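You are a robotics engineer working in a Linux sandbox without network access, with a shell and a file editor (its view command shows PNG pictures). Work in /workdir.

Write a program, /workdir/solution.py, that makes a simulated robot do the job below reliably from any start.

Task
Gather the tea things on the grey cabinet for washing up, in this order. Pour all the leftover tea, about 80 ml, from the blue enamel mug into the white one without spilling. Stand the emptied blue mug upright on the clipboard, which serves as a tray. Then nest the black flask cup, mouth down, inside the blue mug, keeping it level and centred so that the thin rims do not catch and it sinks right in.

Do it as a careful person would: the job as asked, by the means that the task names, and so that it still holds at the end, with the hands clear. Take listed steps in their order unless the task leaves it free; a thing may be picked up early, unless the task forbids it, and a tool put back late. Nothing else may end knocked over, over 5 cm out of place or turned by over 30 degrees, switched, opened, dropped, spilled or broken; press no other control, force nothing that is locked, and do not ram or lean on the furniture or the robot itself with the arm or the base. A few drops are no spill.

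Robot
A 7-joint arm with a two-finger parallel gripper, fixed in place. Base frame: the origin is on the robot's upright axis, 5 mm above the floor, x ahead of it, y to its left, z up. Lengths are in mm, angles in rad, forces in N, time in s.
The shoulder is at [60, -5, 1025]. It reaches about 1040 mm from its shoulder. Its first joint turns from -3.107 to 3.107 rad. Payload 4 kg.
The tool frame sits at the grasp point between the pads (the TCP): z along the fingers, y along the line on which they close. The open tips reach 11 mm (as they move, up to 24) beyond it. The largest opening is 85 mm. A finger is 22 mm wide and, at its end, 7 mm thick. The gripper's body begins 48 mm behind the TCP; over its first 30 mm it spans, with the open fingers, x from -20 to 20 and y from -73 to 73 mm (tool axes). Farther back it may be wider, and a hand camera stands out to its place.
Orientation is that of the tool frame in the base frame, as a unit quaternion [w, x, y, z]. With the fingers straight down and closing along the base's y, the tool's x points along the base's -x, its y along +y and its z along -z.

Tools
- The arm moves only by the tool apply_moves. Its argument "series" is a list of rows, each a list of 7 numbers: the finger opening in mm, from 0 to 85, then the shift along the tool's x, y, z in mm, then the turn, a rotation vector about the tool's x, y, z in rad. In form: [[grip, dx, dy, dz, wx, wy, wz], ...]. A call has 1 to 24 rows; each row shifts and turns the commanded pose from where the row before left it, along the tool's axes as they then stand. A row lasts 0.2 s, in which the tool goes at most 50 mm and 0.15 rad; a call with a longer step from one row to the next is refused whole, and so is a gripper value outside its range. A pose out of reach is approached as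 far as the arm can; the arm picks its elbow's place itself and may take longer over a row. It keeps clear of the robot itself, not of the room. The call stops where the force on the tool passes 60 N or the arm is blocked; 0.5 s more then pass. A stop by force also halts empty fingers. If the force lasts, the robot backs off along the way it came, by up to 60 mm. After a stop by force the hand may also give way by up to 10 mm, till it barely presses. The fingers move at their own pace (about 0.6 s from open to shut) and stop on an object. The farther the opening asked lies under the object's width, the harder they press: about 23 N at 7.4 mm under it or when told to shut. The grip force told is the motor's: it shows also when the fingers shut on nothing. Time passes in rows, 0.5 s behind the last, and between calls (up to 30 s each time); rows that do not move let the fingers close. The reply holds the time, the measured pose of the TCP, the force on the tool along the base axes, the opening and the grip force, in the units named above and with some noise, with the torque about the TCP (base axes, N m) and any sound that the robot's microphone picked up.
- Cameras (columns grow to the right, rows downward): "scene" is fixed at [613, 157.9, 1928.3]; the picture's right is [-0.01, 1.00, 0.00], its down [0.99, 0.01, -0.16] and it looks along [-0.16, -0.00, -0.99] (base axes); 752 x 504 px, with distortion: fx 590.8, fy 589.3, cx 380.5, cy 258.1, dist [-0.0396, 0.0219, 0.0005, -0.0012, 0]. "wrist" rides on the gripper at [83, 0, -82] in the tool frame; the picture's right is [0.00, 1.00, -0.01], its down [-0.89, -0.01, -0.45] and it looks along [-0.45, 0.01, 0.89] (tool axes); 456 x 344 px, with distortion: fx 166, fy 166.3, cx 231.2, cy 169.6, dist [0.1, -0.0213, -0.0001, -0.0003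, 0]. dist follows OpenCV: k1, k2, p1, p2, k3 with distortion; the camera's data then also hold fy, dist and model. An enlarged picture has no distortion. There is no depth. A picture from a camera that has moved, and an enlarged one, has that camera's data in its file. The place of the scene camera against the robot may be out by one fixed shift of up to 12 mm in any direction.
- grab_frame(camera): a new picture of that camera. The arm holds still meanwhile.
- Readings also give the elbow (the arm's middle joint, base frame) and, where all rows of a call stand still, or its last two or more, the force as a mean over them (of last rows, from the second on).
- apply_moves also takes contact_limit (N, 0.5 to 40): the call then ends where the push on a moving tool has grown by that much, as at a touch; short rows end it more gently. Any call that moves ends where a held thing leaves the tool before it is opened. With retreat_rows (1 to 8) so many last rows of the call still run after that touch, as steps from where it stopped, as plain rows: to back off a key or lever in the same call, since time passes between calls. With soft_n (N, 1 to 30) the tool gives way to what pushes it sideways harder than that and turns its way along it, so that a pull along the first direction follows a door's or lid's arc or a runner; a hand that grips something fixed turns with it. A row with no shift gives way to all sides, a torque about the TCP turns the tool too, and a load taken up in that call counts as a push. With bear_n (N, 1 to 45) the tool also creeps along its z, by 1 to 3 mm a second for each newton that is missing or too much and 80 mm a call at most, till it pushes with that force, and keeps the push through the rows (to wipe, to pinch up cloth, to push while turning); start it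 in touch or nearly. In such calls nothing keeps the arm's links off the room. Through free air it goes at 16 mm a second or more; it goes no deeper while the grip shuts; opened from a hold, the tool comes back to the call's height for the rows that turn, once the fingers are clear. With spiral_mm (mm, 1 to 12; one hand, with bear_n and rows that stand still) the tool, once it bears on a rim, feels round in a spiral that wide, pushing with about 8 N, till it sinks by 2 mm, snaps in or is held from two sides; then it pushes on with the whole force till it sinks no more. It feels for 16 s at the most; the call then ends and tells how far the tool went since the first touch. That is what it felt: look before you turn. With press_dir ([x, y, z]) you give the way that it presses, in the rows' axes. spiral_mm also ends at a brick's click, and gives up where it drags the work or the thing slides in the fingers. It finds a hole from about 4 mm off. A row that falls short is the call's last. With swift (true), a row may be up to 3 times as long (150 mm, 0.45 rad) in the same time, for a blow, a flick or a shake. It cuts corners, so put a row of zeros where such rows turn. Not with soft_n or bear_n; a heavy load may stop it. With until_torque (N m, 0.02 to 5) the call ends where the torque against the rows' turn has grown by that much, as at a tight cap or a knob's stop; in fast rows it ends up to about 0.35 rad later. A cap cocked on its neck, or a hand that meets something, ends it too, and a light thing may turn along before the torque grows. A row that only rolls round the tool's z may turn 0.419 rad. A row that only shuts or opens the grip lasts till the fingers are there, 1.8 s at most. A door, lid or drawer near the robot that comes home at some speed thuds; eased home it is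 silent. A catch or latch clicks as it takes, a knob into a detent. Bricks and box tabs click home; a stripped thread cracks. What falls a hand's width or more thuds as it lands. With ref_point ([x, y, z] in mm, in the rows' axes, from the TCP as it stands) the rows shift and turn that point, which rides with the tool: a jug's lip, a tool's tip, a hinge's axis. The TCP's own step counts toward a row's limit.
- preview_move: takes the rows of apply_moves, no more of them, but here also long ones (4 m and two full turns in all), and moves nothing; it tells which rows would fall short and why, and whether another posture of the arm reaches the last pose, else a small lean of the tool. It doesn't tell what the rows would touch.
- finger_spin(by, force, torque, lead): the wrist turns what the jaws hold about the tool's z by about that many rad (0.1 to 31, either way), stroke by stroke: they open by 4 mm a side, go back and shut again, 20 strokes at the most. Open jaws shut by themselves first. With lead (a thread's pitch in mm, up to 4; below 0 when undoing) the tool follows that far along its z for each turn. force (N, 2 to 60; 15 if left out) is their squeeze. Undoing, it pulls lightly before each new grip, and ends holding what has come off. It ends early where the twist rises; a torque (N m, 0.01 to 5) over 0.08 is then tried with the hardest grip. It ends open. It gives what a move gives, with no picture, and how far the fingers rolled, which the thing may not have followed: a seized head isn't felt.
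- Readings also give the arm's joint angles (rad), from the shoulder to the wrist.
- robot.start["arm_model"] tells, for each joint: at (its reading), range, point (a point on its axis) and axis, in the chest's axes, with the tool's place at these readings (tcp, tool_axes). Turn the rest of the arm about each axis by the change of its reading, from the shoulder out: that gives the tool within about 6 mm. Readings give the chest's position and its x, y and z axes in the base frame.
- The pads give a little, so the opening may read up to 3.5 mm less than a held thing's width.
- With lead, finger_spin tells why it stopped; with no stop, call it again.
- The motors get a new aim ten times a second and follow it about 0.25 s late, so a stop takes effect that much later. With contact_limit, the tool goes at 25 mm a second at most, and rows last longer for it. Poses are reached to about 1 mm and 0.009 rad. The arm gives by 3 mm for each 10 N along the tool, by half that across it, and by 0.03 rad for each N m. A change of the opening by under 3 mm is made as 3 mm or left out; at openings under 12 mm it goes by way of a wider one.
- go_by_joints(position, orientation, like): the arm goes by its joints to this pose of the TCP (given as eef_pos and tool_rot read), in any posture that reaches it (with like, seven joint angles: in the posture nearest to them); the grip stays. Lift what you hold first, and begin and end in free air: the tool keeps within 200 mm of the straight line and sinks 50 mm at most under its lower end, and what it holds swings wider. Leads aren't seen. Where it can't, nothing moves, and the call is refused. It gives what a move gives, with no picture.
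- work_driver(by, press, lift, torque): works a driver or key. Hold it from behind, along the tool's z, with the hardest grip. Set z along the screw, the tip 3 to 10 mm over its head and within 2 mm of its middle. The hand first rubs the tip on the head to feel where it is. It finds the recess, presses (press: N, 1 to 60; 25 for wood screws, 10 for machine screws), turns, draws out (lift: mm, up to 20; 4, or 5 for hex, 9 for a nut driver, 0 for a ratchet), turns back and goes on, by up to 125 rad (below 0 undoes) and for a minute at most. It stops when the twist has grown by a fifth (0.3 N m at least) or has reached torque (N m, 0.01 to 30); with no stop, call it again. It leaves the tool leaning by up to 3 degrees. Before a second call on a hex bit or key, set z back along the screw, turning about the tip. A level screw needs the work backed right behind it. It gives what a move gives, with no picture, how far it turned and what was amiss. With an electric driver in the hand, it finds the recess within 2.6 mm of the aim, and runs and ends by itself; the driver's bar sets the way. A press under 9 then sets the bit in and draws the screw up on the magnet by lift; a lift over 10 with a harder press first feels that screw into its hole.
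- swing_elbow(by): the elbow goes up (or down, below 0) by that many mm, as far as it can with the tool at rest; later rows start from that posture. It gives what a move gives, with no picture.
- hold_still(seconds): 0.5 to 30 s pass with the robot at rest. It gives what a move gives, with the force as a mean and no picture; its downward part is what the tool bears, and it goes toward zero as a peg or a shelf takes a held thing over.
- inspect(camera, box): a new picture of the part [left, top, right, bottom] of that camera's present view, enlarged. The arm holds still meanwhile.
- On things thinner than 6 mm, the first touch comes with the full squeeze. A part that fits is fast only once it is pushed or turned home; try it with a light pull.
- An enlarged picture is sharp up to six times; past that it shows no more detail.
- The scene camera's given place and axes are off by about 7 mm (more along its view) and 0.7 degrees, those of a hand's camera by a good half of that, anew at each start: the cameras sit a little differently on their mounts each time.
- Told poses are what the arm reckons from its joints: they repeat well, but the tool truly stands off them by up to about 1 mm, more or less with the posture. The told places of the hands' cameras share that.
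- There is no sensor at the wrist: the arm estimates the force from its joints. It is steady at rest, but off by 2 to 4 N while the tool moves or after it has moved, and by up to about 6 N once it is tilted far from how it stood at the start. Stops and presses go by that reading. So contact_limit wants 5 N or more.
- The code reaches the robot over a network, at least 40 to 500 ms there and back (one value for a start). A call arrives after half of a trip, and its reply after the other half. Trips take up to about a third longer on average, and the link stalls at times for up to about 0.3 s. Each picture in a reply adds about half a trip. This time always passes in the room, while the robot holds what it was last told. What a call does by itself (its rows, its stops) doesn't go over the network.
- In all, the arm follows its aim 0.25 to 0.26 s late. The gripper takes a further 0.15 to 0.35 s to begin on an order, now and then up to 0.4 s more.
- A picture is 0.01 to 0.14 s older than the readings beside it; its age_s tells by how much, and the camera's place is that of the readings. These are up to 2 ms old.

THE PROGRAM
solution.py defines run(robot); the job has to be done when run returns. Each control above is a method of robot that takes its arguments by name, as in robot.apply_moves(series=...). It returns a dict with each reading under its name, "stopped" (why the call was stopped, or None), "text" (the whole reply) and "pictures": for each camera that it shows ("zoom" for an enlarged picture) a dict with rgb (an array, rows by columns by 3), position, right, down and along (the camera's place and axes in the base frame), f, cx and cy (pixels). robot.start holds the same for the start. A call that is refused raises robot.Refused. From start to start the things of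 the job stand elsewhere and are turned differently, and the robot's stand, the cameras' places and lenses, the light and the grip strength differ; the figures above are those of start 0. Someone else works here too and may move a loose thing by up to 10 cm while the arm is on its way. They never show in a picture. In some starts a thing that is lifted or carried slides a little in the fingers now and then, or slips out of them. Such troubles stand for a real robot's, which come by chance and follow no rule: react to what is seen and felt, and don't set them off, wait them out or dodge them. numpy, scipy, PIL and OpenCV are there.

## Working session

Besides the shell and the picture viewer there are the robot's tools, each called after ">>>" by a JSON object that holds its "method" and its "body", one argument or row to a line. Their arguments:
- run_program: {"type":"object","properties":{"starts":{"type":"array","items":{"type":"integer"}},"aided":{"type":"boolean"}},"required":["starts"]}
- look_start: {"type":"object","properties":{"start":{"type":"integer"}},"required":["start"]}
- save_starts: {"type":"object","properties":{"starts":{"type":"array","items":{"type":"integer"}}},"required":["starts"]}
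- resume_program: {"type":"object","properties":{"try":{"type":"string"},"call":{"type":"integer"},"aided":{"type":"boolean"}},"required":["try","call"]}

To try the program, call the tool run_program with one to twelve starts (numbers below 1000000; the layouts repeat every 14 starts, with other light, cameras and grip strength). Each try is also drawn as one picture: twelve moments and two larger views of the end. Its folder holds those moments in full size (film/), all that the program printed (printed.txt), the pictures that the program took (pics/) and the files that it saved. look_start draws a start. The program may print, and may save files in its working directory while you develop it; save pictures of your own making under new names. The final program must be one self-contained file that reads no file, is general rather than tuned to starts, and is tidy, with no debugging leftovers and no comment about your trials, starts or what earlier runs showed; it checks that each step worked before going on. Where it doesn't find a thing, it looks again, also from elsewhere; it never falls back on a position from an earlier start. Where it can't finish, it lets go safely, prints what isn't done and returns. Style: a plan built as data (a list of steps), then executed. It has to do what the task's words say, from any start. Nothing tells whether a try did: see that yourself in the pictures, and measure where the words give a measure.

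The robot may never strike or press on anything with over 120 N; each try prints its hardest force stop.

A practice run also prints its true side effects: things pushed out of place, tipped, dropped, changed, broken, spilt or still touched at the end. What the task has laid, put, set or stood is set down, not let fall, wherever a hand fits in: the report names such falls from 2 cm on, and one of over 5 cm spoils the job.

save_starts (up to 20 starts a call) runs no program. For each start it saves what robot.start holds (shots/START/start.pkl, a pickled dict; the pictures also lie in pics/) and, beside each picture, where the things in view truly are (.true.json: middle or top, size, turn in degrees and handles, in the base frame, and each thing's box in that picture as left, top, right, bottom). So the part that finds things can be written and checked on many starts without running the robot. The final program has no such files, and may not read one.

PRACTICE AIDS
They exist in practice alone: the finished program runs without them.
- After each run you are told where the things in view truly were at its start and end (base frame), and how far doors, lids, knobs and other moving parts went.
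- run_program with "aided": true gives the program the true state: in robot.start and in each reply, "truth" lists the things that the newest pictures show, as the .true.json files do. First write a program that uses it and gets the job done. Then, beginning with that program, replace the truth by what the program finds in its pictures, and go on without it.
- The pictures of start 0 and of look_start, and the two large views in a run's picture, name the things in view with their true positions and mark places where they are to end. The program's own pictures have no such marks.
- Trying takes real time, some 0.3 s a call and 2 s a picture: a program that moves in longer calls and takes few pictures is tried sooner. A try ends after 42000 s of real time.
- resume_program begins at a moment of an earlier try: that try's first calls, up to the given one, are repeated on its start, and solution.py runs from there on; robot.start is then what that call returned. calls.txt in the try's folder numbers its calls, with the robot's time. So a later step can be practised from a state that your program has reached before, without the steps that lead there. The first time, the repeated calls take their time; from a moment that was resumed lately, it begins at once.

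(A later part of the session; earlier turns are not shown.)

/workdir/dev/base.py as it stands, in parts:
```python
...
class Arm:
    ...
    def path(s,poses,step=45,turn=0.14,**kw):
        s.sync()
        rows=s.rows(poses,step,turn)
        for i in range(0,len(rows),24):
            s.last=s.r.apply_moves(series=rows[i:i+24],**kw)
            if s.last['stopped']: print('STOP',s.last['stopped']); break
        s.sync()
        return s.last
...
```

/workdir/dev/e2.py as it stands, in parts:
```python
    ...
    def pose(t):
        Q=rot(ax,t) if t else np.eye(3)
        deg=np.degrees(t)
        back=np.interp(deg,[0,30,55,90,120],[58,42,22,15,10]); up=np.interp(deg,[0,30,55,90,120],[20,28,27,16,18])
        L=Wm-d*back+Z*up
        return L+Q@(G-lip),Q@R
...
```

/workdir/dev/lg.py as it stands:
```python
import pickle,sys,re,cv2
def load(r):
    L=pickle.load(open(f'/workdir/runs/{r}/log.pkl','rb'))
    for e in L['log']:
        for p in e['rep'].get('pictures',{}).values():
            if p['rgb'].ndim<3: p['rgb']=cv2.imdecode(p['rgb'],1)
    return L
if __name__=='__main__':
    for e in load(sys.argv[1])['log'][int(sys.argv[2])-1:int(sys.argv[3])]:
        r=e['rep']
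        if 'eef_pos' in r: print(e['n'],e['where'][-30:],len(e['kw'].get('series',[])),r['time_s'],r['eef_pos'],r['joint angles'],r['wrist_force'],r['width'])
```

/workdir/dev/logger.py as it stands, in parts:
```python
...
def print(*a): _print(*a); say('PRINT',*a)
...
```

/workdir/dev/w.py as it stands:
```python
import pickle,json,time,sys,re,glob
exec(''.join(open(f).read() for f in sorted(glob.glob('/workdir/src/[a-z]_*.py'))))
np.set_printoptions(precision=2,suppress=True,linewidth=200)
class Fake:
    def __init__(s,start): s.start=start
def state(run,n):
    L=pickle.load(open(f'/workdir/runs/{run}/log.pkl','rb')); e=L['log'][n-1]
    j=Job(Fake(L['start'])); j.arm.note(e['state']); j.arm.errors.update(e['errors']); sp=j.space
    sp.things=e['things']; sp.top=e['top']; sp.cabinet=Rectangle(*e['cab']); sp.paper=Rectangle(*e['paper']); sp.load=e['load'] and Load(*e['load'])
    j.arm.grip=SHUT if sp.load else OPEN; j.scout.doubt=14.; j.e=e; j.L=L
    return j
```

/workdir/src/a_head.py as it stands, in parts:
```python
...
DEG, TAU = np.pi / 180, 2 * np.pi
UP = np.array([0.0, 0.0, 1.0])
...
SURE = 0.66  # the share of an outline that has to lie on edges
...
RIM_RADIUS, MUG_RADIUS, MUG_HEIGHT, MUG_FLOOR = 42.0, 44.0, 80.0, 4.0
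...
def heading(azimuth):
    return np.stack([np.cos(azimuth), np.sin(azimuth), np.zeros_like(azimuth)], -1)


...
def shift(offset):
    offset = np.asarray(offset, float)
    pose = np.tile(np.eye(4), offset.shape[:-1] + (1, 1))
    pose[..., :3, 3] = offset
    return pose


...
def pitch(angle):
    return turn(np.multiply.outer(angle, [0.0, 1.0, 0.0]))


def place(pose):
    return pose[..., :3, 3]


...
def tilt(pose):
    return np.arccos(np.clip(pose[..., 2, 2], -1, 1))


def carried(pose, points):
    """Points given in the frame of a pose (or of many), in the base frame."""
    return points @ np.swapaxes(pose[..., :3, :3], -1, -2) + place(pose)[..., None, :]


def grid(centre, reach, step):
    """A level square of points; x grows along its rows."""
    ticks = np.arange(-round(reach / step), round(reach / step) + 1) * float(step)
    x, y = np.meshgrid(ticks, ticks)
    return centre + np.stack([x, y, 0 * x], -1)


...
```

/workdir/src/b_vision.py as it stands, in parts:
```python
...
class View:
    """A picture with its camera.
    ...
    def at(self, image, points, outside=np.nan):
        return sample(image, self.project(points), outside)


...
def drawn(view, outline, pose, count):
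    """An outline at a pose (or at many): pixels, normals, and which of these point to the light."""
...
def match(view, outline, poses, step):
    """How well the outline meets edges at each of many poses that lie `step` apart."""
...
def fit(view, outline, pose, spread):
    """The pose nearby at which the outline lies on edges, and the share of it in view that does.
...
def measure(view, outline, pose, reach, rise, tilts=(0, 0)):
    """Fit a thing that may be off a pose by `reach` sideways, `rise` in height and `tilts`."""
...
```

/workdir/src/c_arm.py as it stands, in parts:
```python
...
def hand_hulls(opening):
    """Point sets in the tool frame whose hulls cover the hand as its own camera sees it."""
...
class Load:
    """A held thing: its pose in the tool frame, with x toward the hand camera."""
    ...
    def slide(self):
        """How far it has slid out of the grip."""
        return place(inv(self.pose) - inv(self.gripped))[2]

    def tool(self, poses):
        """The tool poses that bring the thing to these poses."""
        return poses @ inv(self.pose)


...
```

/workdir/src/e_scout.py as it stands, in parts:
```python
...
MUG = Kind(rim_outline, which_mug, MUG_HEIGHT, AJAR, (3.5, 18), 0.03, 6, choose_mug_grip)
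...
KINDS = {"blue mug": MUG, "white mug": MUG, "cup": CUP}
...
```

View /workdir/tmp/a.png

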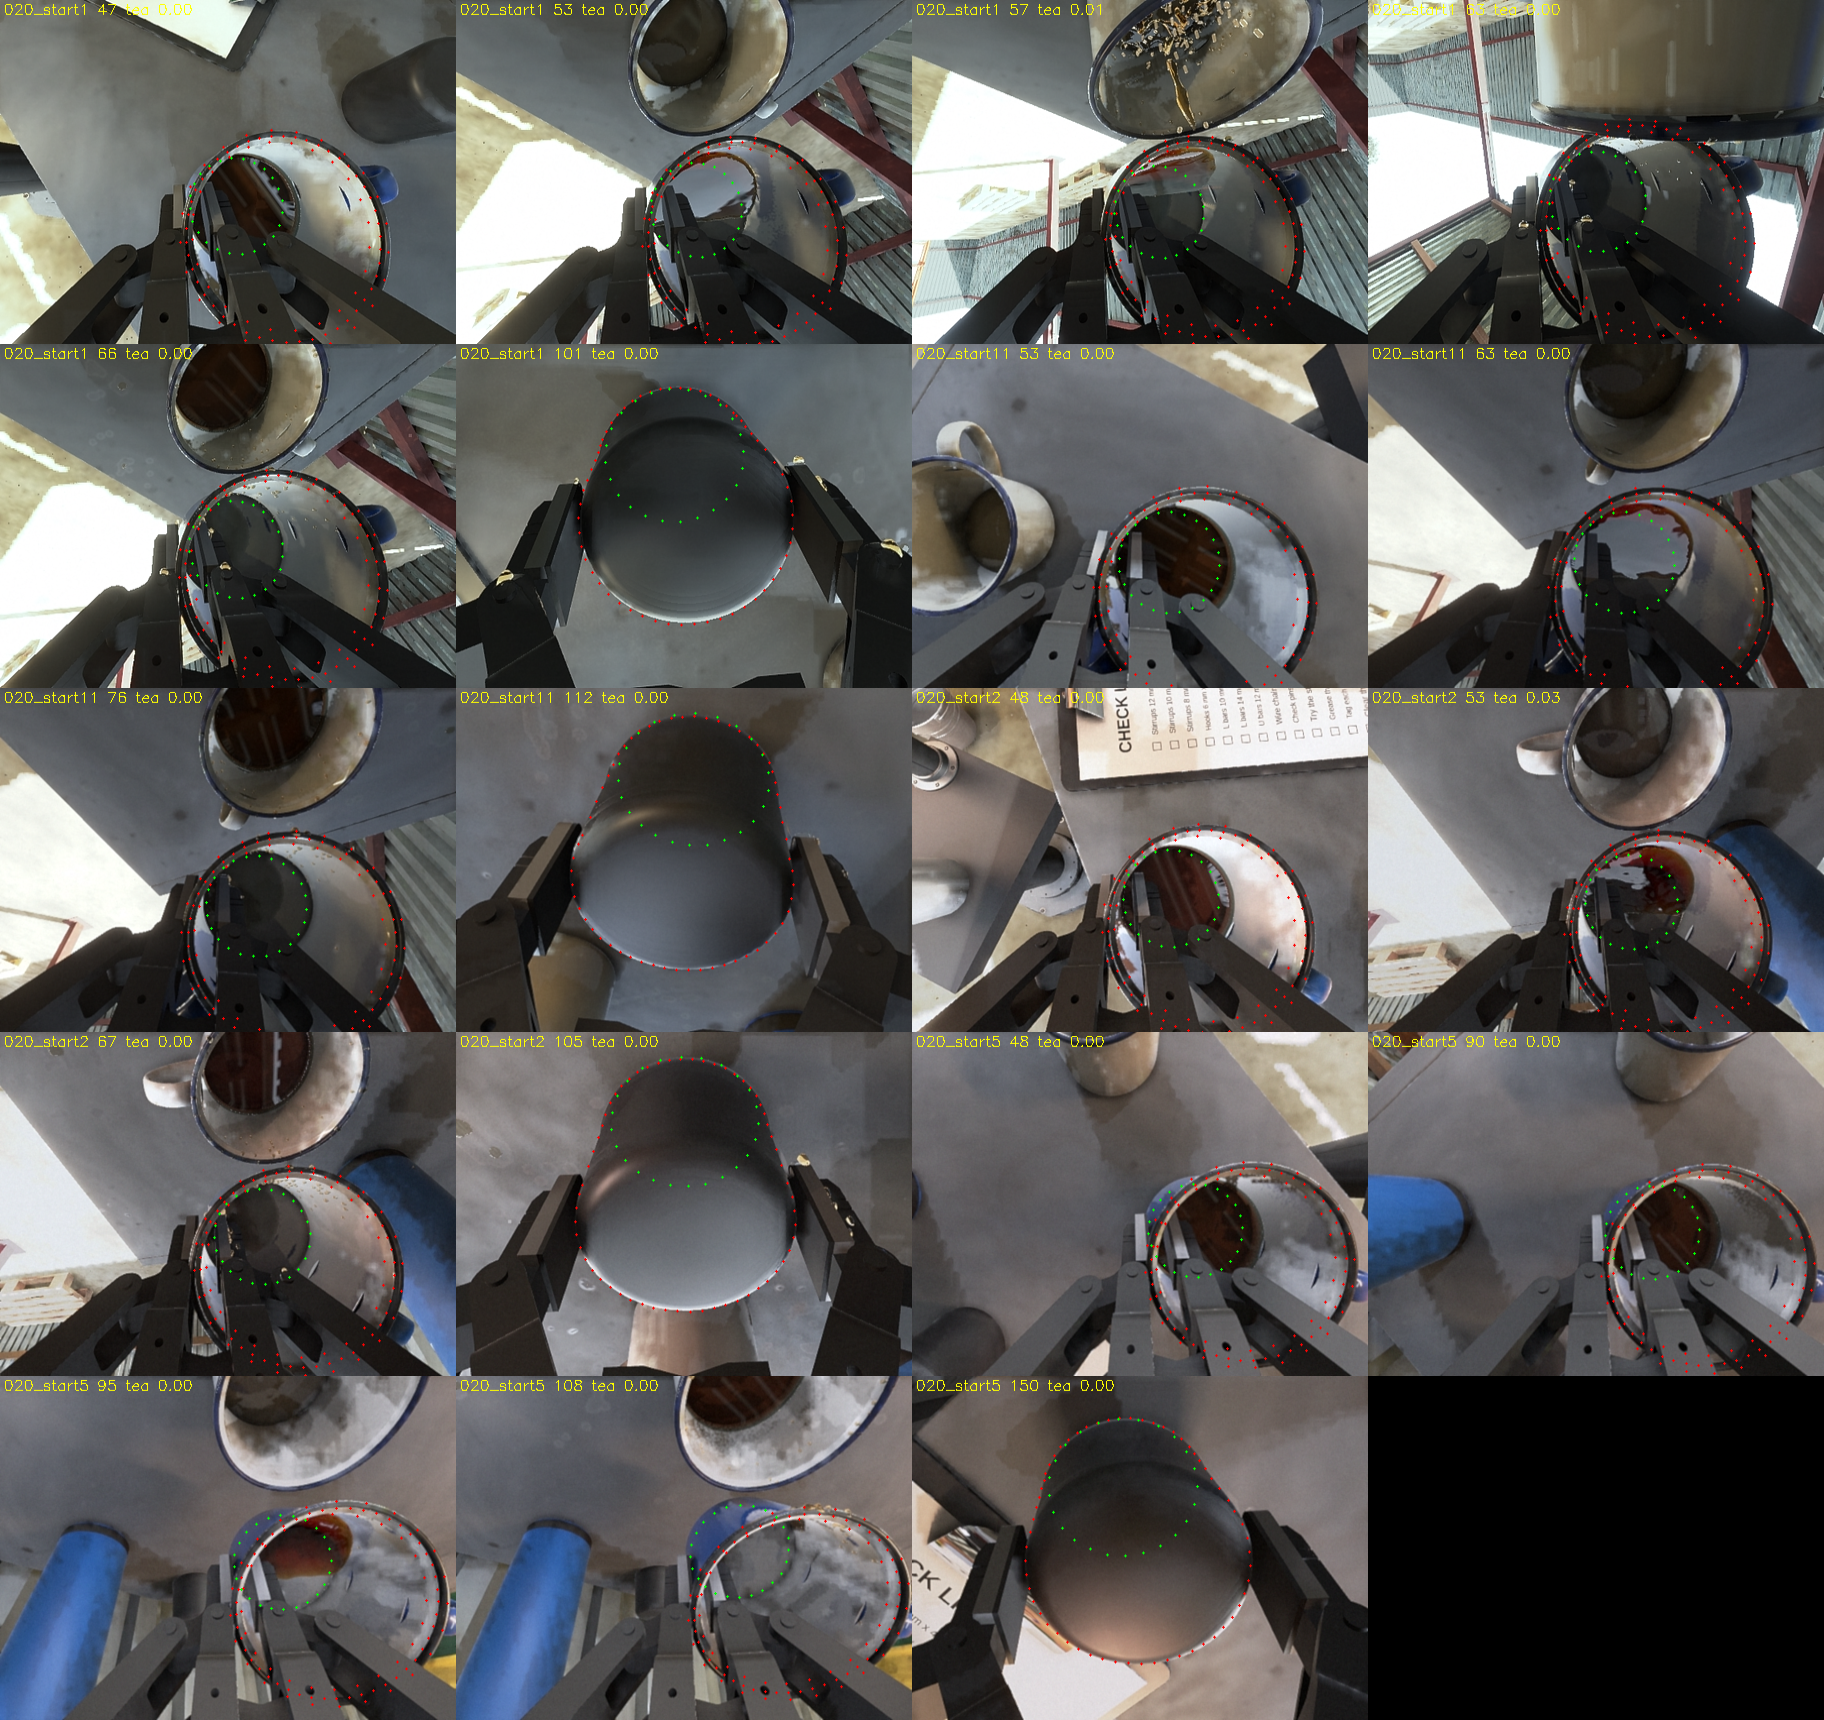

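```bash
cd /workdir/dev && cat > tea.py <<'EOF'
import sys,re,glob,os,pickle
exec(''.join(open(f).read() for f in sorted(glob.glob('/workdir/src/[a-z]_*.py'))))
for r in sorted(os.listdir('/workdir/runs')):
    if not re.match(sys.argv[1],r) or not os.path.exists(f'/workdir/runs/{r}/log.pkl'): continue
    L=pickle.load(open(f'/workdir/runs/{r}/log.pkl','rb'))['log']; out=[]
    for e,nx in zip(L,L[1:]):
        w=e['where']
        if 'watch_load' in w and nx['load'] and nx['load'][0]=='blue mug':
            s=e['state']; pose=shift(s['eef_pos']); pose[:3,:3]=Rotation.from_quat(np.roll(s['tool_rot'],-1)).as_matrix()
            m=pose@nx['load'][1]
            if tilt(m)>0.3: continue
            p=dict(e['rep']['pictures']['zoom']); p['rgb']=cv2.imdecode(p['rgb'],1) if p['rgb'].ndim<3 else p['rgb']
            v=View(p,e['errors']['wrist'])
            floor=carried(m,grid(np.array([12,0,MUG_FLOOR-MUG_HEIGHT]),20,2).reshape(-1,3))
            b=v.at(v.blue,floor); 
            rgb=v.at(cv2.GaussianBlur(v.rgb,(5,5),1.5),floor); red=np.log((rgb[:,0]+6)/(rgb[:,1]+6))
            wall=carried(m,40*heading(np.linspace(-1.6,1.6,40))-12*UP); wr=v.at(v.rgb,wall); wred=np.nanmedian(np.log((wr[:,0]+6)/(wr[:,1]+6)))
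            t=v.at(v.tone,floor); tw=v.at(v.tone,wall)
            out.append('%s b%.2f/%.2f r%.2f/%.2f t%.2f/%.2f'%(w[:2],np.nanpercentile(b,20),np.nanmedian(v.at(v.blue,wall)),np.nanpercentile(red,80),wred,np.nanpercentile(t[:,0]-t[:,1],80),np.nanmedian(tw[:,0]-tw[:,1])))
    print(r,' | '.join(out[1:]))
EOF
python3 tea.py '014|015|020'
```

```text
014_start10 po b-0.80/-0.14 r0.58/0.04 t0.39/0.03 | st b-0.27/-0.24 r0.11/0.10 t0.09/0.07
014_start11 po b-0.60/-0.04 r0.55/0.00 t0.34/0.00 | st b-0.10/-0.07 r0.03/0.02 t0.02/0.02
014_start12 po b-0.36/0.05 r0.34/-0.05 t0.23/-0.04 | st b-0.04/0.01 r-0.02/-0.04 t-0.01/-0.03
014_start13 po b-0.86/-0.10 r0.86/0.02 t0.56/0.02 | st b-0.21/-0.12 r0.10/0.03 t0.08/0.02
014_start3 po b-0.83/-0.05 r1.00/0.02 t0.60/0.02 | st b-0.21/-0.11 r0.09/0.04 t0.07/0.03
014_start4 po b-0.71/0.05 r0.94/-0.04 t0.52/-0.04 | st b-0.12/-0.03 r0.06/-0.01 t0.04/-0.01
014_start6 po b-0.50/-0.04 r0.56/0.07 t0.34/0.07 | st b-0.16/-0.12 r0.14/0.12 t0.11/0.10
014_start7 po b-0.43/0.03 r0.46/0.00 t0.31/0.00 | st b-0.06/0.02 r0.05/0.00 t0.04/0.00
014_start8 po b-0.81/-0.08 r0.60/0.02 t0.39/0.02 | st b-0.22/-0.17 r0.09/0.05 t0.07/0.05
014_start9 
015_start14 po b-0.50/-0.13 r0.55/0.06 t0.31/0.05 | st b-0.17/-0.15 r0.08/0.07 t0.06/0.05
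015_start15 po b-0.66/-0.03 r0.45/0.01 t0.33/0.01 | st b-0.13/-0.04 r0.06/0.03 t0.05/0.03
015_start16 po b-0.62/-0.03 r0.65/0.02 t0.42/0.02 | st b-0.19/-0.10 r0.12/0.06 t0.09/0.05
015_start17 po b-0.45/-0.03 r0.40/-0.03 t0.24/-0.03 | st b-0.15/-0.10 r0.05/0.00 t0.04/0.00
015_start18 po b-0.42/-0.09 r0.40/0.06 t0.24/0.05 | st b-0.17/-0.09 r0.10/0.06 t0.07/0.05
015_start19 po b-0.56/0.01 r0.57/0.03 t0.38/0.02 | st b-0.03/0.02 r0.05/0.03 t0.04/0.03
015_start20 po b-0.49/-0.07 r0.58/0.03 t0.36/0.02 | st b-0.20/-0.10 r0.14/0.05 t0.11/0.05
015_start21 po b-0.64/-0.16 r0.63/0.12 t0.38/0.11 | st b-0.26/-0.19 r0.17/0.13 t0.13/0.11
015_start23 po b-0.44/0.03 r0.52/-0.08 t0.31/-0.07 | st b-0.11/-0.02 r0.01/-0.05 t0.01/-0.05
015_start5 pi b-0.65/-0.11 r0.91/0.06 t0.53/0.05 | po b-0.50/-0.11 r0.59/0.07 t0.34/0.06 | pi b-0.48/-0.14 r0.48/0.09 t0.30/0.08 | po b-0.48/-0.12 r0.48/0.07 t0.29/0.06 | st b-0.16/-0.11 r0.10/0.07 t0.07/0.06
015_start8 po b-0.70/-0.09 r0.51/0.03 t0.32/0.03 | st b-0.21/-0.16 r0.08/0.05 t0.07/0.05
015_start9 po b-0.63/0.03 r0.45/-0.06 t0.34/-0.05 | st b-0.13/-0.02 r0.02/-0.03 t0.02/-0.03 | st b-0.12/-0.03 r0.01/-0.03 t0.01/-0.03
020_start1 po b-0.48/0.07 r0.39/-0.07 t0.25/-0.06 | st b-0.10/0.00 r0.00/-0.03 t0.00/-0.03
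020_start11 po b-0.60/0.06 r0.53/-0.04 t0.32/-0.03 | po b-0.53/0.04 r0.57/-0.03 t0.30/-0.03 | st b-0.16/0.02 r0.07/-0.02 t0.05/-0.02
020_start13 
020_start2 po b-0.42/-0.00 r0.57/0.01 t0.34/0.01 | st b-0.11/-0.01 r0.09/0.03 t0.07/0.03
020_start3 po b-0.77/-0.06 r1.00/0.02 t0.56/0.02 | st b-0.19/-0.10 r0.07/0.04 t0.05/0.03
020_start5 po b-0.47/-0.11 r0.52/0.07 t0.31/0.06 | pi b-0.51/-0.13 r0.52/0.09 t0.32/0.07 | po b-0.53/-0.12 r0.52/0.08 t0.33/0.07 | st b-0.10/-0.10 r0.07/0.08 t0.06/0.06
```

```bash
cd /workdir/dev && cat > rel.py <<'EOF'
import sys,re,glob,os,pickle
exec(''.join(open(f).read() for f in sorted(glob.glob('/workdir/src/[a-z]_*.py'))))
np.set_printoptions(precision=1,suppress=True,linewidth=200)
L=pickle.load(open(f'/workdir/runs/{sys.argv[1]}/log.pkl','rb'))['log']
for e,nx in zip(L,L[1:]):
    if 'watch_load' in e['where'] and nx['load']:
        s=e['state']; pose=shift(s['eef_pos']); pose[:3,:3]=Rotation.from_quat(np.roll(s['tool_rot'],-1)).as_matrix()
        n=nx['load'][0]; t=e['T'][n]
        c=carried(nx['load'][1],np.array([14.5*heading(nx['load'][2])-40*UP if n!='cup' else -33*UP]))[0]
        print(e['n'],n,'true centre in tool',carried(inv(pose),np.array([t['centre']]))[0],'est',c,t['tilt'],round(tilt(pose@nx['load'][1])/DEG,1),s['width'])
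EOF
python3 rel.py 020_start1; python3 rel.py 020_start2; cat c1m.py | head -50
```

```text
47 blue mug true centre in tool [-8.4 49.9 19.6] est [-7.9 49.3 16.7] 2 1.9 9.5
50 blue mug true centre in tool [-8.4 50.2 17.9] est [-7.9 49.1 16.6] 1 0.4 9.5
53 blue mug true centre in tool [-7.2 50.3 19.3] est [-7.9 49.2 16.7] 45 45.2 9.5
57 blue mug true centre in tool [-8.3 50.1 19.2] est [-10.4  52.5  19.3] 70 72.5 9.5
59 blue mug true centre in tool [-7.6 50.  19.1] est [-10.5  52.5  19.2] 82 85.3 9.5
61 blue mug true centre in tool [-7.9 49.7 19. ] est [-10.4  52.4  19.2] 97 99.7 9.5
63 blue mug true centre in tool [-7.8 49.9 19.3] est [-10.4  52.4  19.2] 112 115.1 9.5
66 blue mug true centre in tool [-7.7 50.  19.3] est [-10.5  52.5  19.3] 42 45.3 9.5
79 blue mug true centre in tool [-8.8 50.  19.1] est [-10.5  52.6  19.3] 4 0.4 9.5
101 cup true centre in tool [-5.2  0.7 26.5] est [-5.1 -0.3 23.7] 0 0.2 72.6
105 cup true centre in tool [-5.1  0.2 27. ] est [-5.  -0.3 23.6] 0 0.2 72.6
107 cup true centre in tool [-5.3  0.3 26.7] est [-4.7 -0.4 23.5] 0 0.5 72.6
48 blue mug true centre in tool [-17.7  48.5  11.9] est [-18.1  47.9  12.6] 1 1.5 10.8
50 blue mug true centre in tool [-17.5  48.4  10.9] est [-18.2  47.9  12.7] 1 0.6 10.8
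53 blue mug true centre in tool [-17.5  48.6  11.2] est [-18.1  47.8  12.5] 44 44.9 10.8
57 blue mug true centre in tool [-17.   48.9  12.4] est [-18.8  52.6  16.5] 66 67.2 9.2
60 blue mug true centre in tool [-16.8  48.5  12.5] est [-19.1  52.5  16.4] 83 85.5 9.2
62 blue mug true centre in tool [-17.6  48.8  12.9] est [-19.5  52.1  16.3] 98 101.0 9.2
64 blue mug true centre in tool [-17.5  49.1  12.8] est [-19.5  52.1  16.3] 112 115.0 9.2
67 blue mug true centre in tool [-16.6  48.2  11.9] est [-19.6  52.2  16.1] 42 45.1 9.2
79 blue mug true centre in tool [-14.7  49.4  14.7] est [-16.5  52.8  19.2] 10 7.9 7.6
105 cup true centre in tool [ 0.9  0.3 23.1] est [-0.9  0.  22.7] 0 0.6 73.6
109 cup true centre in tool [ 0.6 -0.1 22.5] est [-0.6 -0.  22.4] 1 1.4 73.6
111 cup true centre in tool [ 0.4  0.4 21.9] est [-0.9 -0.  22.4] 1 1.7 73.6
exec(open('w.py').read())
from lg import load
from PIL import Image
import os
def toolof(s):
    t=shift(s['eef_pos']); t[:3,:3]=Rotation.from_quat(np.roll(s['tool_rot'],-1)).as_matrix(); return t
out=[]
for d in sorted(glob.glob('/workdir/runs/01[4-9]_*')+glob.glob('/workdir/runs/02*_*')):
    run=os.path.basename(d)
    if not os.path.exists(d+'/log.pkl'): continue
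    L=load(run); arm=Arm(Fake(L['start']))
    for e in L['log']:
        p=e['rep'].get('pictures',{}).get('zoom')
        if not p or 'watch_load' not in e['where'] or e['load'][0]!='blue mug' or 'blue mug' not in e['T']: continue
        s=e['state']; tool=toolof(s)
        out.append(dict(run=run,n=e['n'],pic=p,err=e['errors']['wrist'],bl=[carried(tool,h) for h in hand_hulls(s['width'])],load=e['load'][1],mount=arm.mount,T=e['T']['blue mug'],w=s['width']))
pickle.dump(out,open('/workdir/tmp/held.pkl','wb')); print(len(out)); print(out[0]['T'])
```

```bash
cd /workdir/dev && cat > z.py <<'EOF'
import sys,re,glob,os,pickle
from lg import load
exec(''.join(open(f).read() for f in sorted(glob.glob('/workdir/src/[a-z]_*.py'))))
np.set_printoptions(precision=1,suppress=True,linewidth=200)
ims=[]
for r,n,good in (('020_start1',66,54),('020_start2',67,54)):
    L=load(r)['log']; e=L[n-1]
    s=e['state']; pose=shift(s['eef_pos']); pose[:3,:3]=Rotation.from_quat(np.roll(s['tool_rot'],-1)).as_matrix()
    v=View(e['rep']['pictures']['zoom'],e['errors']['wrist']); row=[]
    for lp in (L[good-1]['load'][1],L[n]['load'][1]):
        m,sh=fit(v,rim_outline,pose@lp,np.array([3,3,3,.03,.1,0])); print(r,sh,place(inv(pose)@m))
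        im=cv2.resize((255*(v.rgb/255)**0.6).astype(np.uint8),None,fx=4,fy=4,interpolation=cv2.INTER_CUBIC)
        px=drawn(v,rim_outline,m,96)[0]
        for i,p in enumerate(px): cv2.circle(im,tuple(np.round(p*4+1.5).astype(int).tolist()),2,(255,0,0) if i<96 else (0,255,0) if i<144 else (0,0,255),-1)
        row.append(im[480:1376,640:1640])
    ims.append(np.hstack(row))
cv2.imwrite('/workdir/tmp/a.png',np.vstack(ims)[...,::-1])
EOF
python3 z.py
```

```text
020_start1 0.6470588235294118 [  8.8  36.6 -20.7]
020_start1 0.518324607329843 [  7.5  38.5 -16.3]
020_start2 0.6881720430107526 [  7.3  36.9 -20.3]
020_start2 0.6137566137566137 [  5.9  39.  -15.8]
```

View /workdir/tmp/a.png

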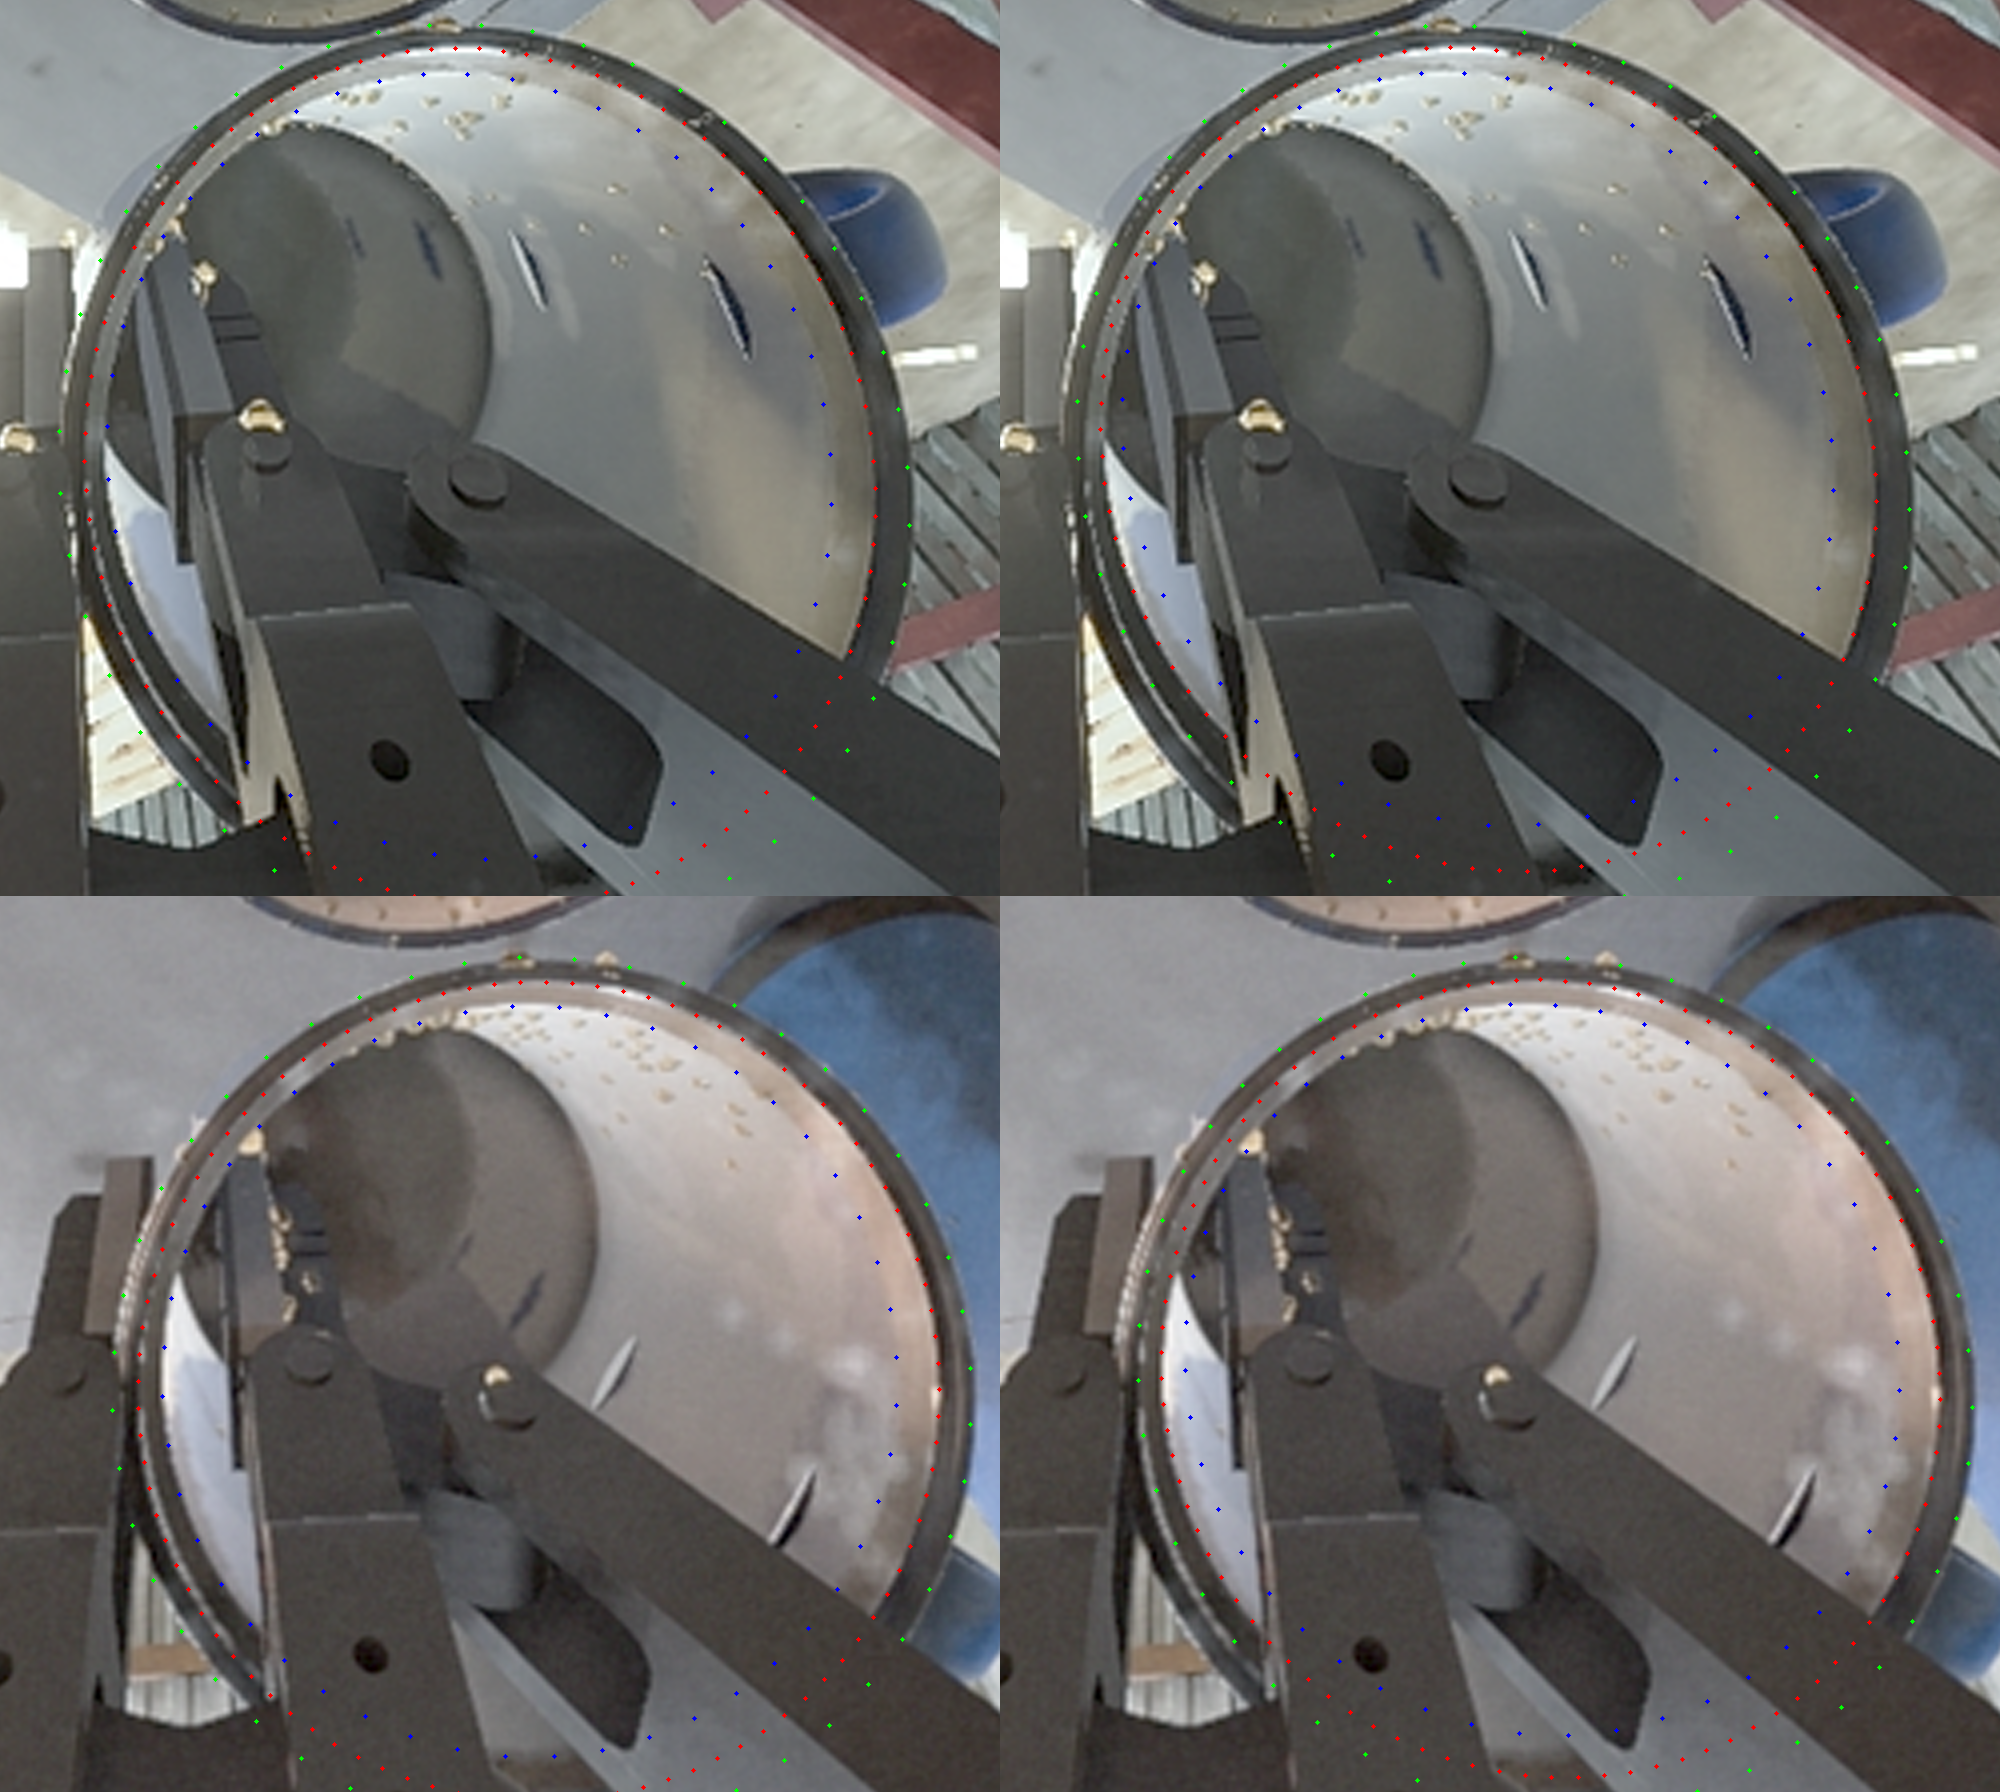

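```bash
cd /workdir/dev && cat > hl.py <<'EOF'
import sys,re,glob,os,pickle
exec(''.join(open(f).read() for f in sorted(glob.glob('/workdir/src/[a-z]_*.py'))))
np.set_printoptions(precision=1,suppress=True,linewidth=200)
def watch(view,tool,load,w,mode):
    kind=KINDS[load.name]
    spread=np.array([3,3 if mode==0 else 0.1,3,kind.roll,0.1,0])
    def settled(pose):
        pose=inv(tool)@pose
        if mode: pose[1,3]=np.sign(pose[1,3])*max(0,(41.6 if kind is MUG else 0)-w/2)
        pose=tool@pose
        return fit(view,kind.outline,pose,spread)
    last=tool@load.pose
    def turned_by(angle):
        pose,_=measure(view,kind.outline,last@pitch(angle),10,10,spread[3:5])
        for _ in range(2): pose,share=settled(pose)
        return pose,share-0.2*abs(angle)
    pose,share=settled(last); q=1
    if share<0.78 or norm(place(pose)-place(last))>0.7:
        pose,share=max(([(pose,share)] if mode else [])+list(map(turned_by,(0,-8*DEG,8*DEG))),key=lambda f:f[1]); q=0
    if share>SURE: load.pose=inv(tool)@pose
    return share,q
for r in sorted(os.listdir('/workdir/runs')):
    if not re.match(sys.argv[1],r) or not os.path.exists(f'/workdir/runs/{r}/log.pkl'): continue
    L=pickle.load(open(f'/workdir/runs/{r}/log.pkl','rb'))['log']
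    for e in L:
        if 'watch_load' not in e['where']: continue
        s=e['state']; tool=shift(s['eef_pos']); tool[:3,:3]=Rotation.from_quat(np.roll(s['tool_rot'],-1)).as_matrix()
        p=dict(e['rep']['pictures']['zoom']); p['rgb']=cv2.imdecode(p['rgb'],1)
        v=View(p,e['errors']['wrist'],[carried(tool,h) for h in hand_hulls(s['width'])])
        if 'pick_up' in e['where']: loads=[Load(*e['load']) for _ in range(2)]
        t=e['T'][e['load'][0]]; o=[]
        for mode,l in enumerate(loads):
            sh,q=watch(v,tool,l,s['width'],mode)
            c=carried(l.pose,np.array([14.5*heading(l.handle)-40*UP if l.name!='cup' else -33*UP]))[0]
            o+=['| %.2f%s'%(sh,' q'[q]),c-carried(inv(tool),np.array([t['centre']]))[0],'%5.1f y%.1f s%.1f'%(tilt(tool@l.pose)/DEG-t['tilt'],abs(l.pose[1,3])+s['width']/2,l.slide())]
        print(r,e['n'],l.name[:3],t['tilt'],*o,flush=True)
EOF
(python3 hl.py '020_start(1|2)$' > /tmp/h1 & python3 hl.py '020_start(3|5|11)$' > /tmp/h2; wait; cat /tmp/h1 /tmp/h2)
```

```text
020_start1 47 blu 2 | 0.86  [-0.1  0.  -2.6]  -0.3 y41.7 s-1.3 | 0.86  [-0.   0.  -2.6]  -0.4 y41.6 s-1.2
020_start1 50 blu 1 | 0.83  [ 0.  -0.5 -2.3]  -0.8 y41.5 s-2.6 | 0.84  [-0.  -0.5 -2.2]  -0.8 y41.6 s-2.5
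020_start1 53 blu 45 | 0.76  [-2.8  2.6  0.5]   3.2 y43.5 s3.2 | 0.81  [-0.3 -0.8 -2.1]   0.4 y41.5 s-1.9
020_start1 57 blu 70 | 0.75  [ 0.3 -1.3 -2.2]   0.2 y41.2 s-2.4 | 0.76  [ 0.2 -1.2 -2. ]   0.5 y41.4 s-2.3
020_start1 59 blu 82 | 0.78  [-0.6 -0.7 -1.9]   1.0 y41.3 s-1.6 | 0.78  [-0.7 -0.7 -1.9]   1.2 y41.5 s-1.8
020_start1 61 blu 97 | 0.81q [-0.2 -0.3 -2.3]   0.3 y41.4 s-2.1 | 0.76  [-0.5 -0.5 -2.7]   1.2 y41.6 s-2.7
020_start1 63 blu 112 | 0.60  [-0.2 -0.5 -2.6]   0.8 y41.4 s-2.1 | 0.53  [-0.5 -0.7 -3. ]   1.6 y41.6 s-2.7
020_start1 66 blu 42 | 0.82q [-0.3 -0.8 -2.3]   0.8 y41.3 s-2.0 | 0.86q [-0.4 -1.2 -2.7]   1.4 y41.5 s-2.9
020_start1 79 blu 4 | 0.89q [ 0.4 -0.8 -2.3]  -0.6 y41.4 s-2.1 | 0.89  [ 0.3 -0.7 -2.3]  -0.6 y41.5 s-2.0
020_start1 101 cup 0 | 0.95q [ 0.1 -0.3 -2.3]   0.0 y36.7 s-0.4 | 0.95q [ 0.1 -0.4 -2.3]   0.3 y36.5 s-0.4
020_start1 105 cup 0 | 0.99  [-0.1 -0.1 -3.6]   0.1 y36.4 s-1.2 | 1.00  [-0.1 -0.1 -3.6]   0.1 y36.3 s-1.2
020_start1 107 cup 0 | 0.97q [ 0.2 -0.2 -2.9]   0.7 y36.4 s-0.9 | 0.97q [ 0.2 -0.2 -3. ]   0.7 y36.3 s-0.9
020_start2 48 blu 1 | 0.82  [-0.7 -0.3  0.7]   0.4 y41.8 s0.1 | 0.82  [-0.5 -0.2  0.9]   0.3 y41.7 s0.5
020_start2 50 blu 1 | 0.82  [-3.   3.4  3.4]   4.6 y42.9 s6.5 | 0.77  [-0.5 -0.5  1.2]  -0.2 y41.6 s-0.6
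020_start2 53 blu 44 | 0.83q [-2.9  4.   3.3]   3.9 y43.2 s7.0 | 0.81q [-0.1 -0.2  1.1]   0.1 y41.7 s-0.3
020_start2 57 blu 66 | 0.80  [-2.   3.5  4.2]   1.3 y42.8 s6.6 | 0.76  [-0.1 -0.6  1.6]  -0.2 y41.6 s-0.4
020_start2 60 blu 83 | 0.77  [-2.2  4.1  3.5]   2.4 y43.3 s5.6 | 0.81q [0.2 0.2 1.1]   0.2 y41.7 s-0.8
020_start2 62 blu 98 | 0.78q [-1.9  3.5  3.1]   3.1 y43.7 s5.2 | 0.74  [0.8 0.  0.9]   0.1 y41.7 s-0.4
020_start2 64 blu 112 | 0.46  [-2.   3.1  3.2]   3.2 y43.7 s5.2 | 0.40  [ 0.7 -0.3  0.9]   0.2 y41.7 s-0.4
020_start2 67 blu 42 | 0.83q [-3.   3.8  3.8]   3.4 y43.4 s5.0 | 0.82q [-0.4  0.2  1.5]   0.3 y41.7 s-1.0
020_start2 79 blu 10 | 0.77  [-1.9  3.5  4.1]  -1.9 y43.7 s4.9 | 0.80  [ 0.5 -0.3  1.3]   0.4 y41.7 s-0.9
020_start2 105 cup 0 | 0.93q [-1.7 -0.1 -0.2]   0.7 y37.1 s-0.1 | 0.93q [-1.9 -0.2 -0.1]   0.4 y36.9 s-0.0
020_start2 109 cup 1 | 0.97  [-1.3  0.2 -0.6]   0.3 y36.9 s-1.1 | 0.96  [-1.3  0.1 -0.6]   0.3 y36.8 s-1.0
020_start2 111 cup 1 | 0.88  [-1.4 -0.4  0.2]   0.6 y37.0 s-0.9 | 0.91  [-1.4 -0.4  0.2]   0.5 y36.8 s-0.9
020_start11 53 blu 1 | 0.90  [ 0.6  0.  -0.7]   0.1 y42.0 s0.2 | 0.86  [ 0.7  0.2 -0.2]  -0.7 y41.7 s0.7
020_start11 57 blu 1 | 0.89q [ 0.6  0.5 -1. ]  -0.3 y42.0 s-0.4 | 0.87q [ 0.9  0.6 -0.6]   0.6 y41.7 s-0.1
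020_start11 60 blu 1 | 0.90q [ 1.   0.4 -0.9]  -0.6 y42.0 s-0.5 | 0.89q [ 1.2  0.6 -0.5]   0.3 y41.7 s-0.0
020_start11 63 blu 44 | 0.83q [ 0.2  0.3 -1.4]   1.5 y42.2 s-0.9 | 0.84q [ 0.5  0.5 -0.6]   0.3 y41.7 s-0.1
020_start11 67 blu 69 | 0.83q [ 0.5 -0.5 -1.5]   1.2 y42.0 s-1.0 | 0.82q [ 0.6 -0.3 -1. ]   0.5 y41.7 s-0.5
020_start11 69 blu 84 | 0.84q [ 0.9  0.2 -1.1]   0.7 y41.7 s-0.7 | 0.84q [ 0.9  0.3 -1. ]   0.7 y41.6 s-0.5
020_start11 71 blu 99 | 0.76  [ 0.9  0.2 -1.2]   1.1 y41.9 s-0.3 | 0.77  [ 1.1  0.2 -0.9]   0.5 y41.6 s-0.1
020_start11 73 blu 114 | 0.50  [ 0.1  0.2 -0.9]   1.0 y41.9 s-0.3 | 0.51  [ 0.2  0.2 -0.6]   0.4 y41.6 s-0.1
020_start11 76 blu 44 | 0.85q [ 0.6  0.3 -0.9]   0.7 y42.0 s-1.1 | 0.86q [ 0.7  0.5 -0.4]   0.1 y41.7 s-0.6
020_start11 90 blu 1 | 0.86q [ 1.1  0.2 -1. ]  -0.9 y42.0 s-0.9 | 0.82q [ 1.4  0.2 -0.6]   0.1 y41.7 s-0.6
020_start11 112 cup 0 | 0.89  [-0.6  0.5 -0.7]   0.4 y36.7 s-0.4 | 0.91  [-0.7  0.5 -0.7]   0.3 y36.6 s-0.4
020_start11 116 cup 0 | 0.84  [-0.9  0.1  0.1]   1.7 y37.1 s0.4 | 0.87  [-1.3 -0.1  0.1]   2.8 y36.6 s0.3
020_start11 118 cup 1 | 0.90  [-0.9  0.6 -0.4]   0.6 y36.9 s-0.5 | 0.88  [-0.9  0.4 -0.4]   0.8 y36.6 s-0.5
020_start11 126 cup 2 | 0.88  [-0.2  0.1 -0.7]   0.3 y36.9 s-0.8 | 0.91  [-0.2  0.2 -0.7]   0.2 y36.6 s-0.8
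020_start11 128 cup 0 | 0.89  [-0.7 -0.5 -1.1]   1.9 y36.7 s-0.5 | 0.88  [-0.6 -0.4 -1.1]   1.6 y36.6 s-0.6
020_start3 48 blu 2 | 0.82  [-0.5 -1.  -1.9]   0.3 y41.4 s-1.6 | 0.82  [-0.5 -0.9 -2.1]   0.5 y41.6 s-1.8
020_start3 50 blu 1 | 0.82q [ 0.5 -1.1 -1.7]  -0.8 y41.5 s-1.8 | 0.83q [ 0.4 -1.  -1.8]  -0.6 y41.6 s-1.9
020_start3 53 blu 44 | 0.79  [ 0.6 -0.7 -1.4]   0.7 y41.0 s-1.2 | 0.82  [ 0.4 -0.6 -1.9]   1.5 y41.4 s-1.7
020_start3 57 blu 69 | 0.83q [-0.1 -1.3 -0.6]   0.5 y41.0 s-1.1 | 0.78q [-0.4 -1.3 -0.8]   1.2 y41.4 s-1.3
020_start3 59 blu 85 | 0.83q [ 0.  -0.8 -1.4]   0.1 y41.6 s-1.1 | 0.82q [ 0.1 -0.7 -1.5]   0.0 y41.6 s-1.2
020_start3 61 blu 100 | 0.82q [ 0.  -1.6 -1.3]   0.2 y41.7 s-1.0 | 0.83q [ 0.1 -1.6 -1.3]   0.1 y41.6 s-1.0
020_start3 63 blu 115 | 0.43  [-0.5 -1.4 -1.2]  -0.1 y41.7 s-1.0 | 0.45  [-0.5 -1.4 -1.1]  -0.2 y41.6 s-1.0
020_start3 66 blu 44 | 0.83q [-0.7 -1.3 -0.8]   0.7 y41.9 s-0.9 | 0.82q [-0.6 -1.3 -0.6]   0.5 y41.7 s-0.6
020_start3 81 blu 0 | 0.84q [-0.4 -0.5 -0.8]   0.3 y41.5 s-0.9 | 0.82q [-0.4 -0.5 -0.8]   0.4 y41.6 s-0.9
020_start3 104 cup 0 | 0.88  [-0.5  0.4 -1.2]   0.3 y36.5 s-0.4 | 0.87q [-0.4  0.3 -1.2]   0.5 y36.2 s-0.4
020_start3 108 cup 4 | 0.97  [ 0.1 -0.1 -0.9]  -1.2 y36.3 s-0.6 | 0.95q [ 0.4 -0.1 -1. ]  -0.5 y36.2 s-0.7
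020_start3 110 cup 1 | 0.97q [ 0.3  0.5 -1.6]  -1.0 y36.2 s-0.9 | 0.96q [ 0.3  0.5 -1.6]  -0.8 y36.2 s-0.9
020_start5 48 blu 3 | 0.78  [ 1.1  0.3 -0.9]   0.4 y42.6 s-0.4 | 0.58  [ 3.4  2.8 -2.3]  -2.9 y43.0 s0.0
020_start5 50 blu 1 | 0.76  [ 1.3 -0.3 -1.5]  -0.5 y42.6 s-1.3 | 0.60  [ 3.2  2.8 -2.9]   2.6 y43.0 s0.0
020_start5 90 blu 3 | 0.81  [ 1.5 -0.5 -2. ]   0.6 y42.0 s-2.6 | 0.80  [ 1.6 -0.5 -1.9]   0.5 y41.8 s-2.4
020_start5 92 blu 3 | 0.81  [ 0.5 -0.8 -2. ]  -0.4 y41.7 s-1.6 | 0.80  [ 0.5 -0.9 -2. ]  -0.4 y41.6 s-1.7
020_start5 95 blu 42 | 0.79  [-0.  -0.2 -1.3]   0.6 y41.9 s-0.3 | 0.79  [ 0.2 -0.5 -1.5]   0.4 y41.7 s-0.7
020_start5 99 blu 70 | 0.82q [ 0.2  0.1 -1.2]   0.1 y41.9 s0.0 | 0.84q [ 0.4  0.1 -1.2]  -0.2 y41.7 s0.1
020_start5 101 blu 85 | 0.79q [ 0.7  0.1 -1.6]   0.1 y42.2 s-0.3 | 0.78  [ 1.   0.1 -1.6]  -0.4 y41.7 s0.1
020_start5 103 blu 100 | 0.72  [-2.6  3.7  1.5]   1.6 y44.3 s5.0 | 0.76  [ 0.2  0.1 -1. ]  -0.7 y41.8 s0.2
020_start5 105 blu 115 | 0.35  [-2.   3.7  1.5]   1.9 y44.3 s5.0 | 0.35  [ 0.7  0.1 -0.9]  -0.5 y41.8 s0.2
020_start5 108 blu 37 | 0.69  [ 1.  -0.2 -2.1]   0.7 y42.3 s-1.5 | 0.70  [ 1.5 -1.2 -2.8]   0.5 y41.7 s-2.8
020_start5 123 blu 1 | 0.80  [-1.4  3.2  0.1]   1.1 y44.5 s1.9 | 0.70  [ 1.  -0.3 -2.3]  -0.4 y41.9 s-2.3
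020_start5 150 cup 0 | 0.86  [ 0.4  0.7 -2.2]   1.0 y37.4 s-1.8 | 0.86  [ 0.6  0.3 -1.9]   0.2 y36.9 s-1.6
020_start5 154 cup 1 | 0.95q [ 0.   0.7 -2.2]  -0.0 y37.3 s-1.4 | 0.97q [ 0.1  0.4 -1.8]   0.5 y36.8 s-1.0
020_start5 156 cup 0 | 0.95  [-0.2  0.2 -1.4]   0.2 y36.9 s-1.2 | 0.94q [-0.3  0.2 -1.3]   0.4 y36.9 s-1.1
```

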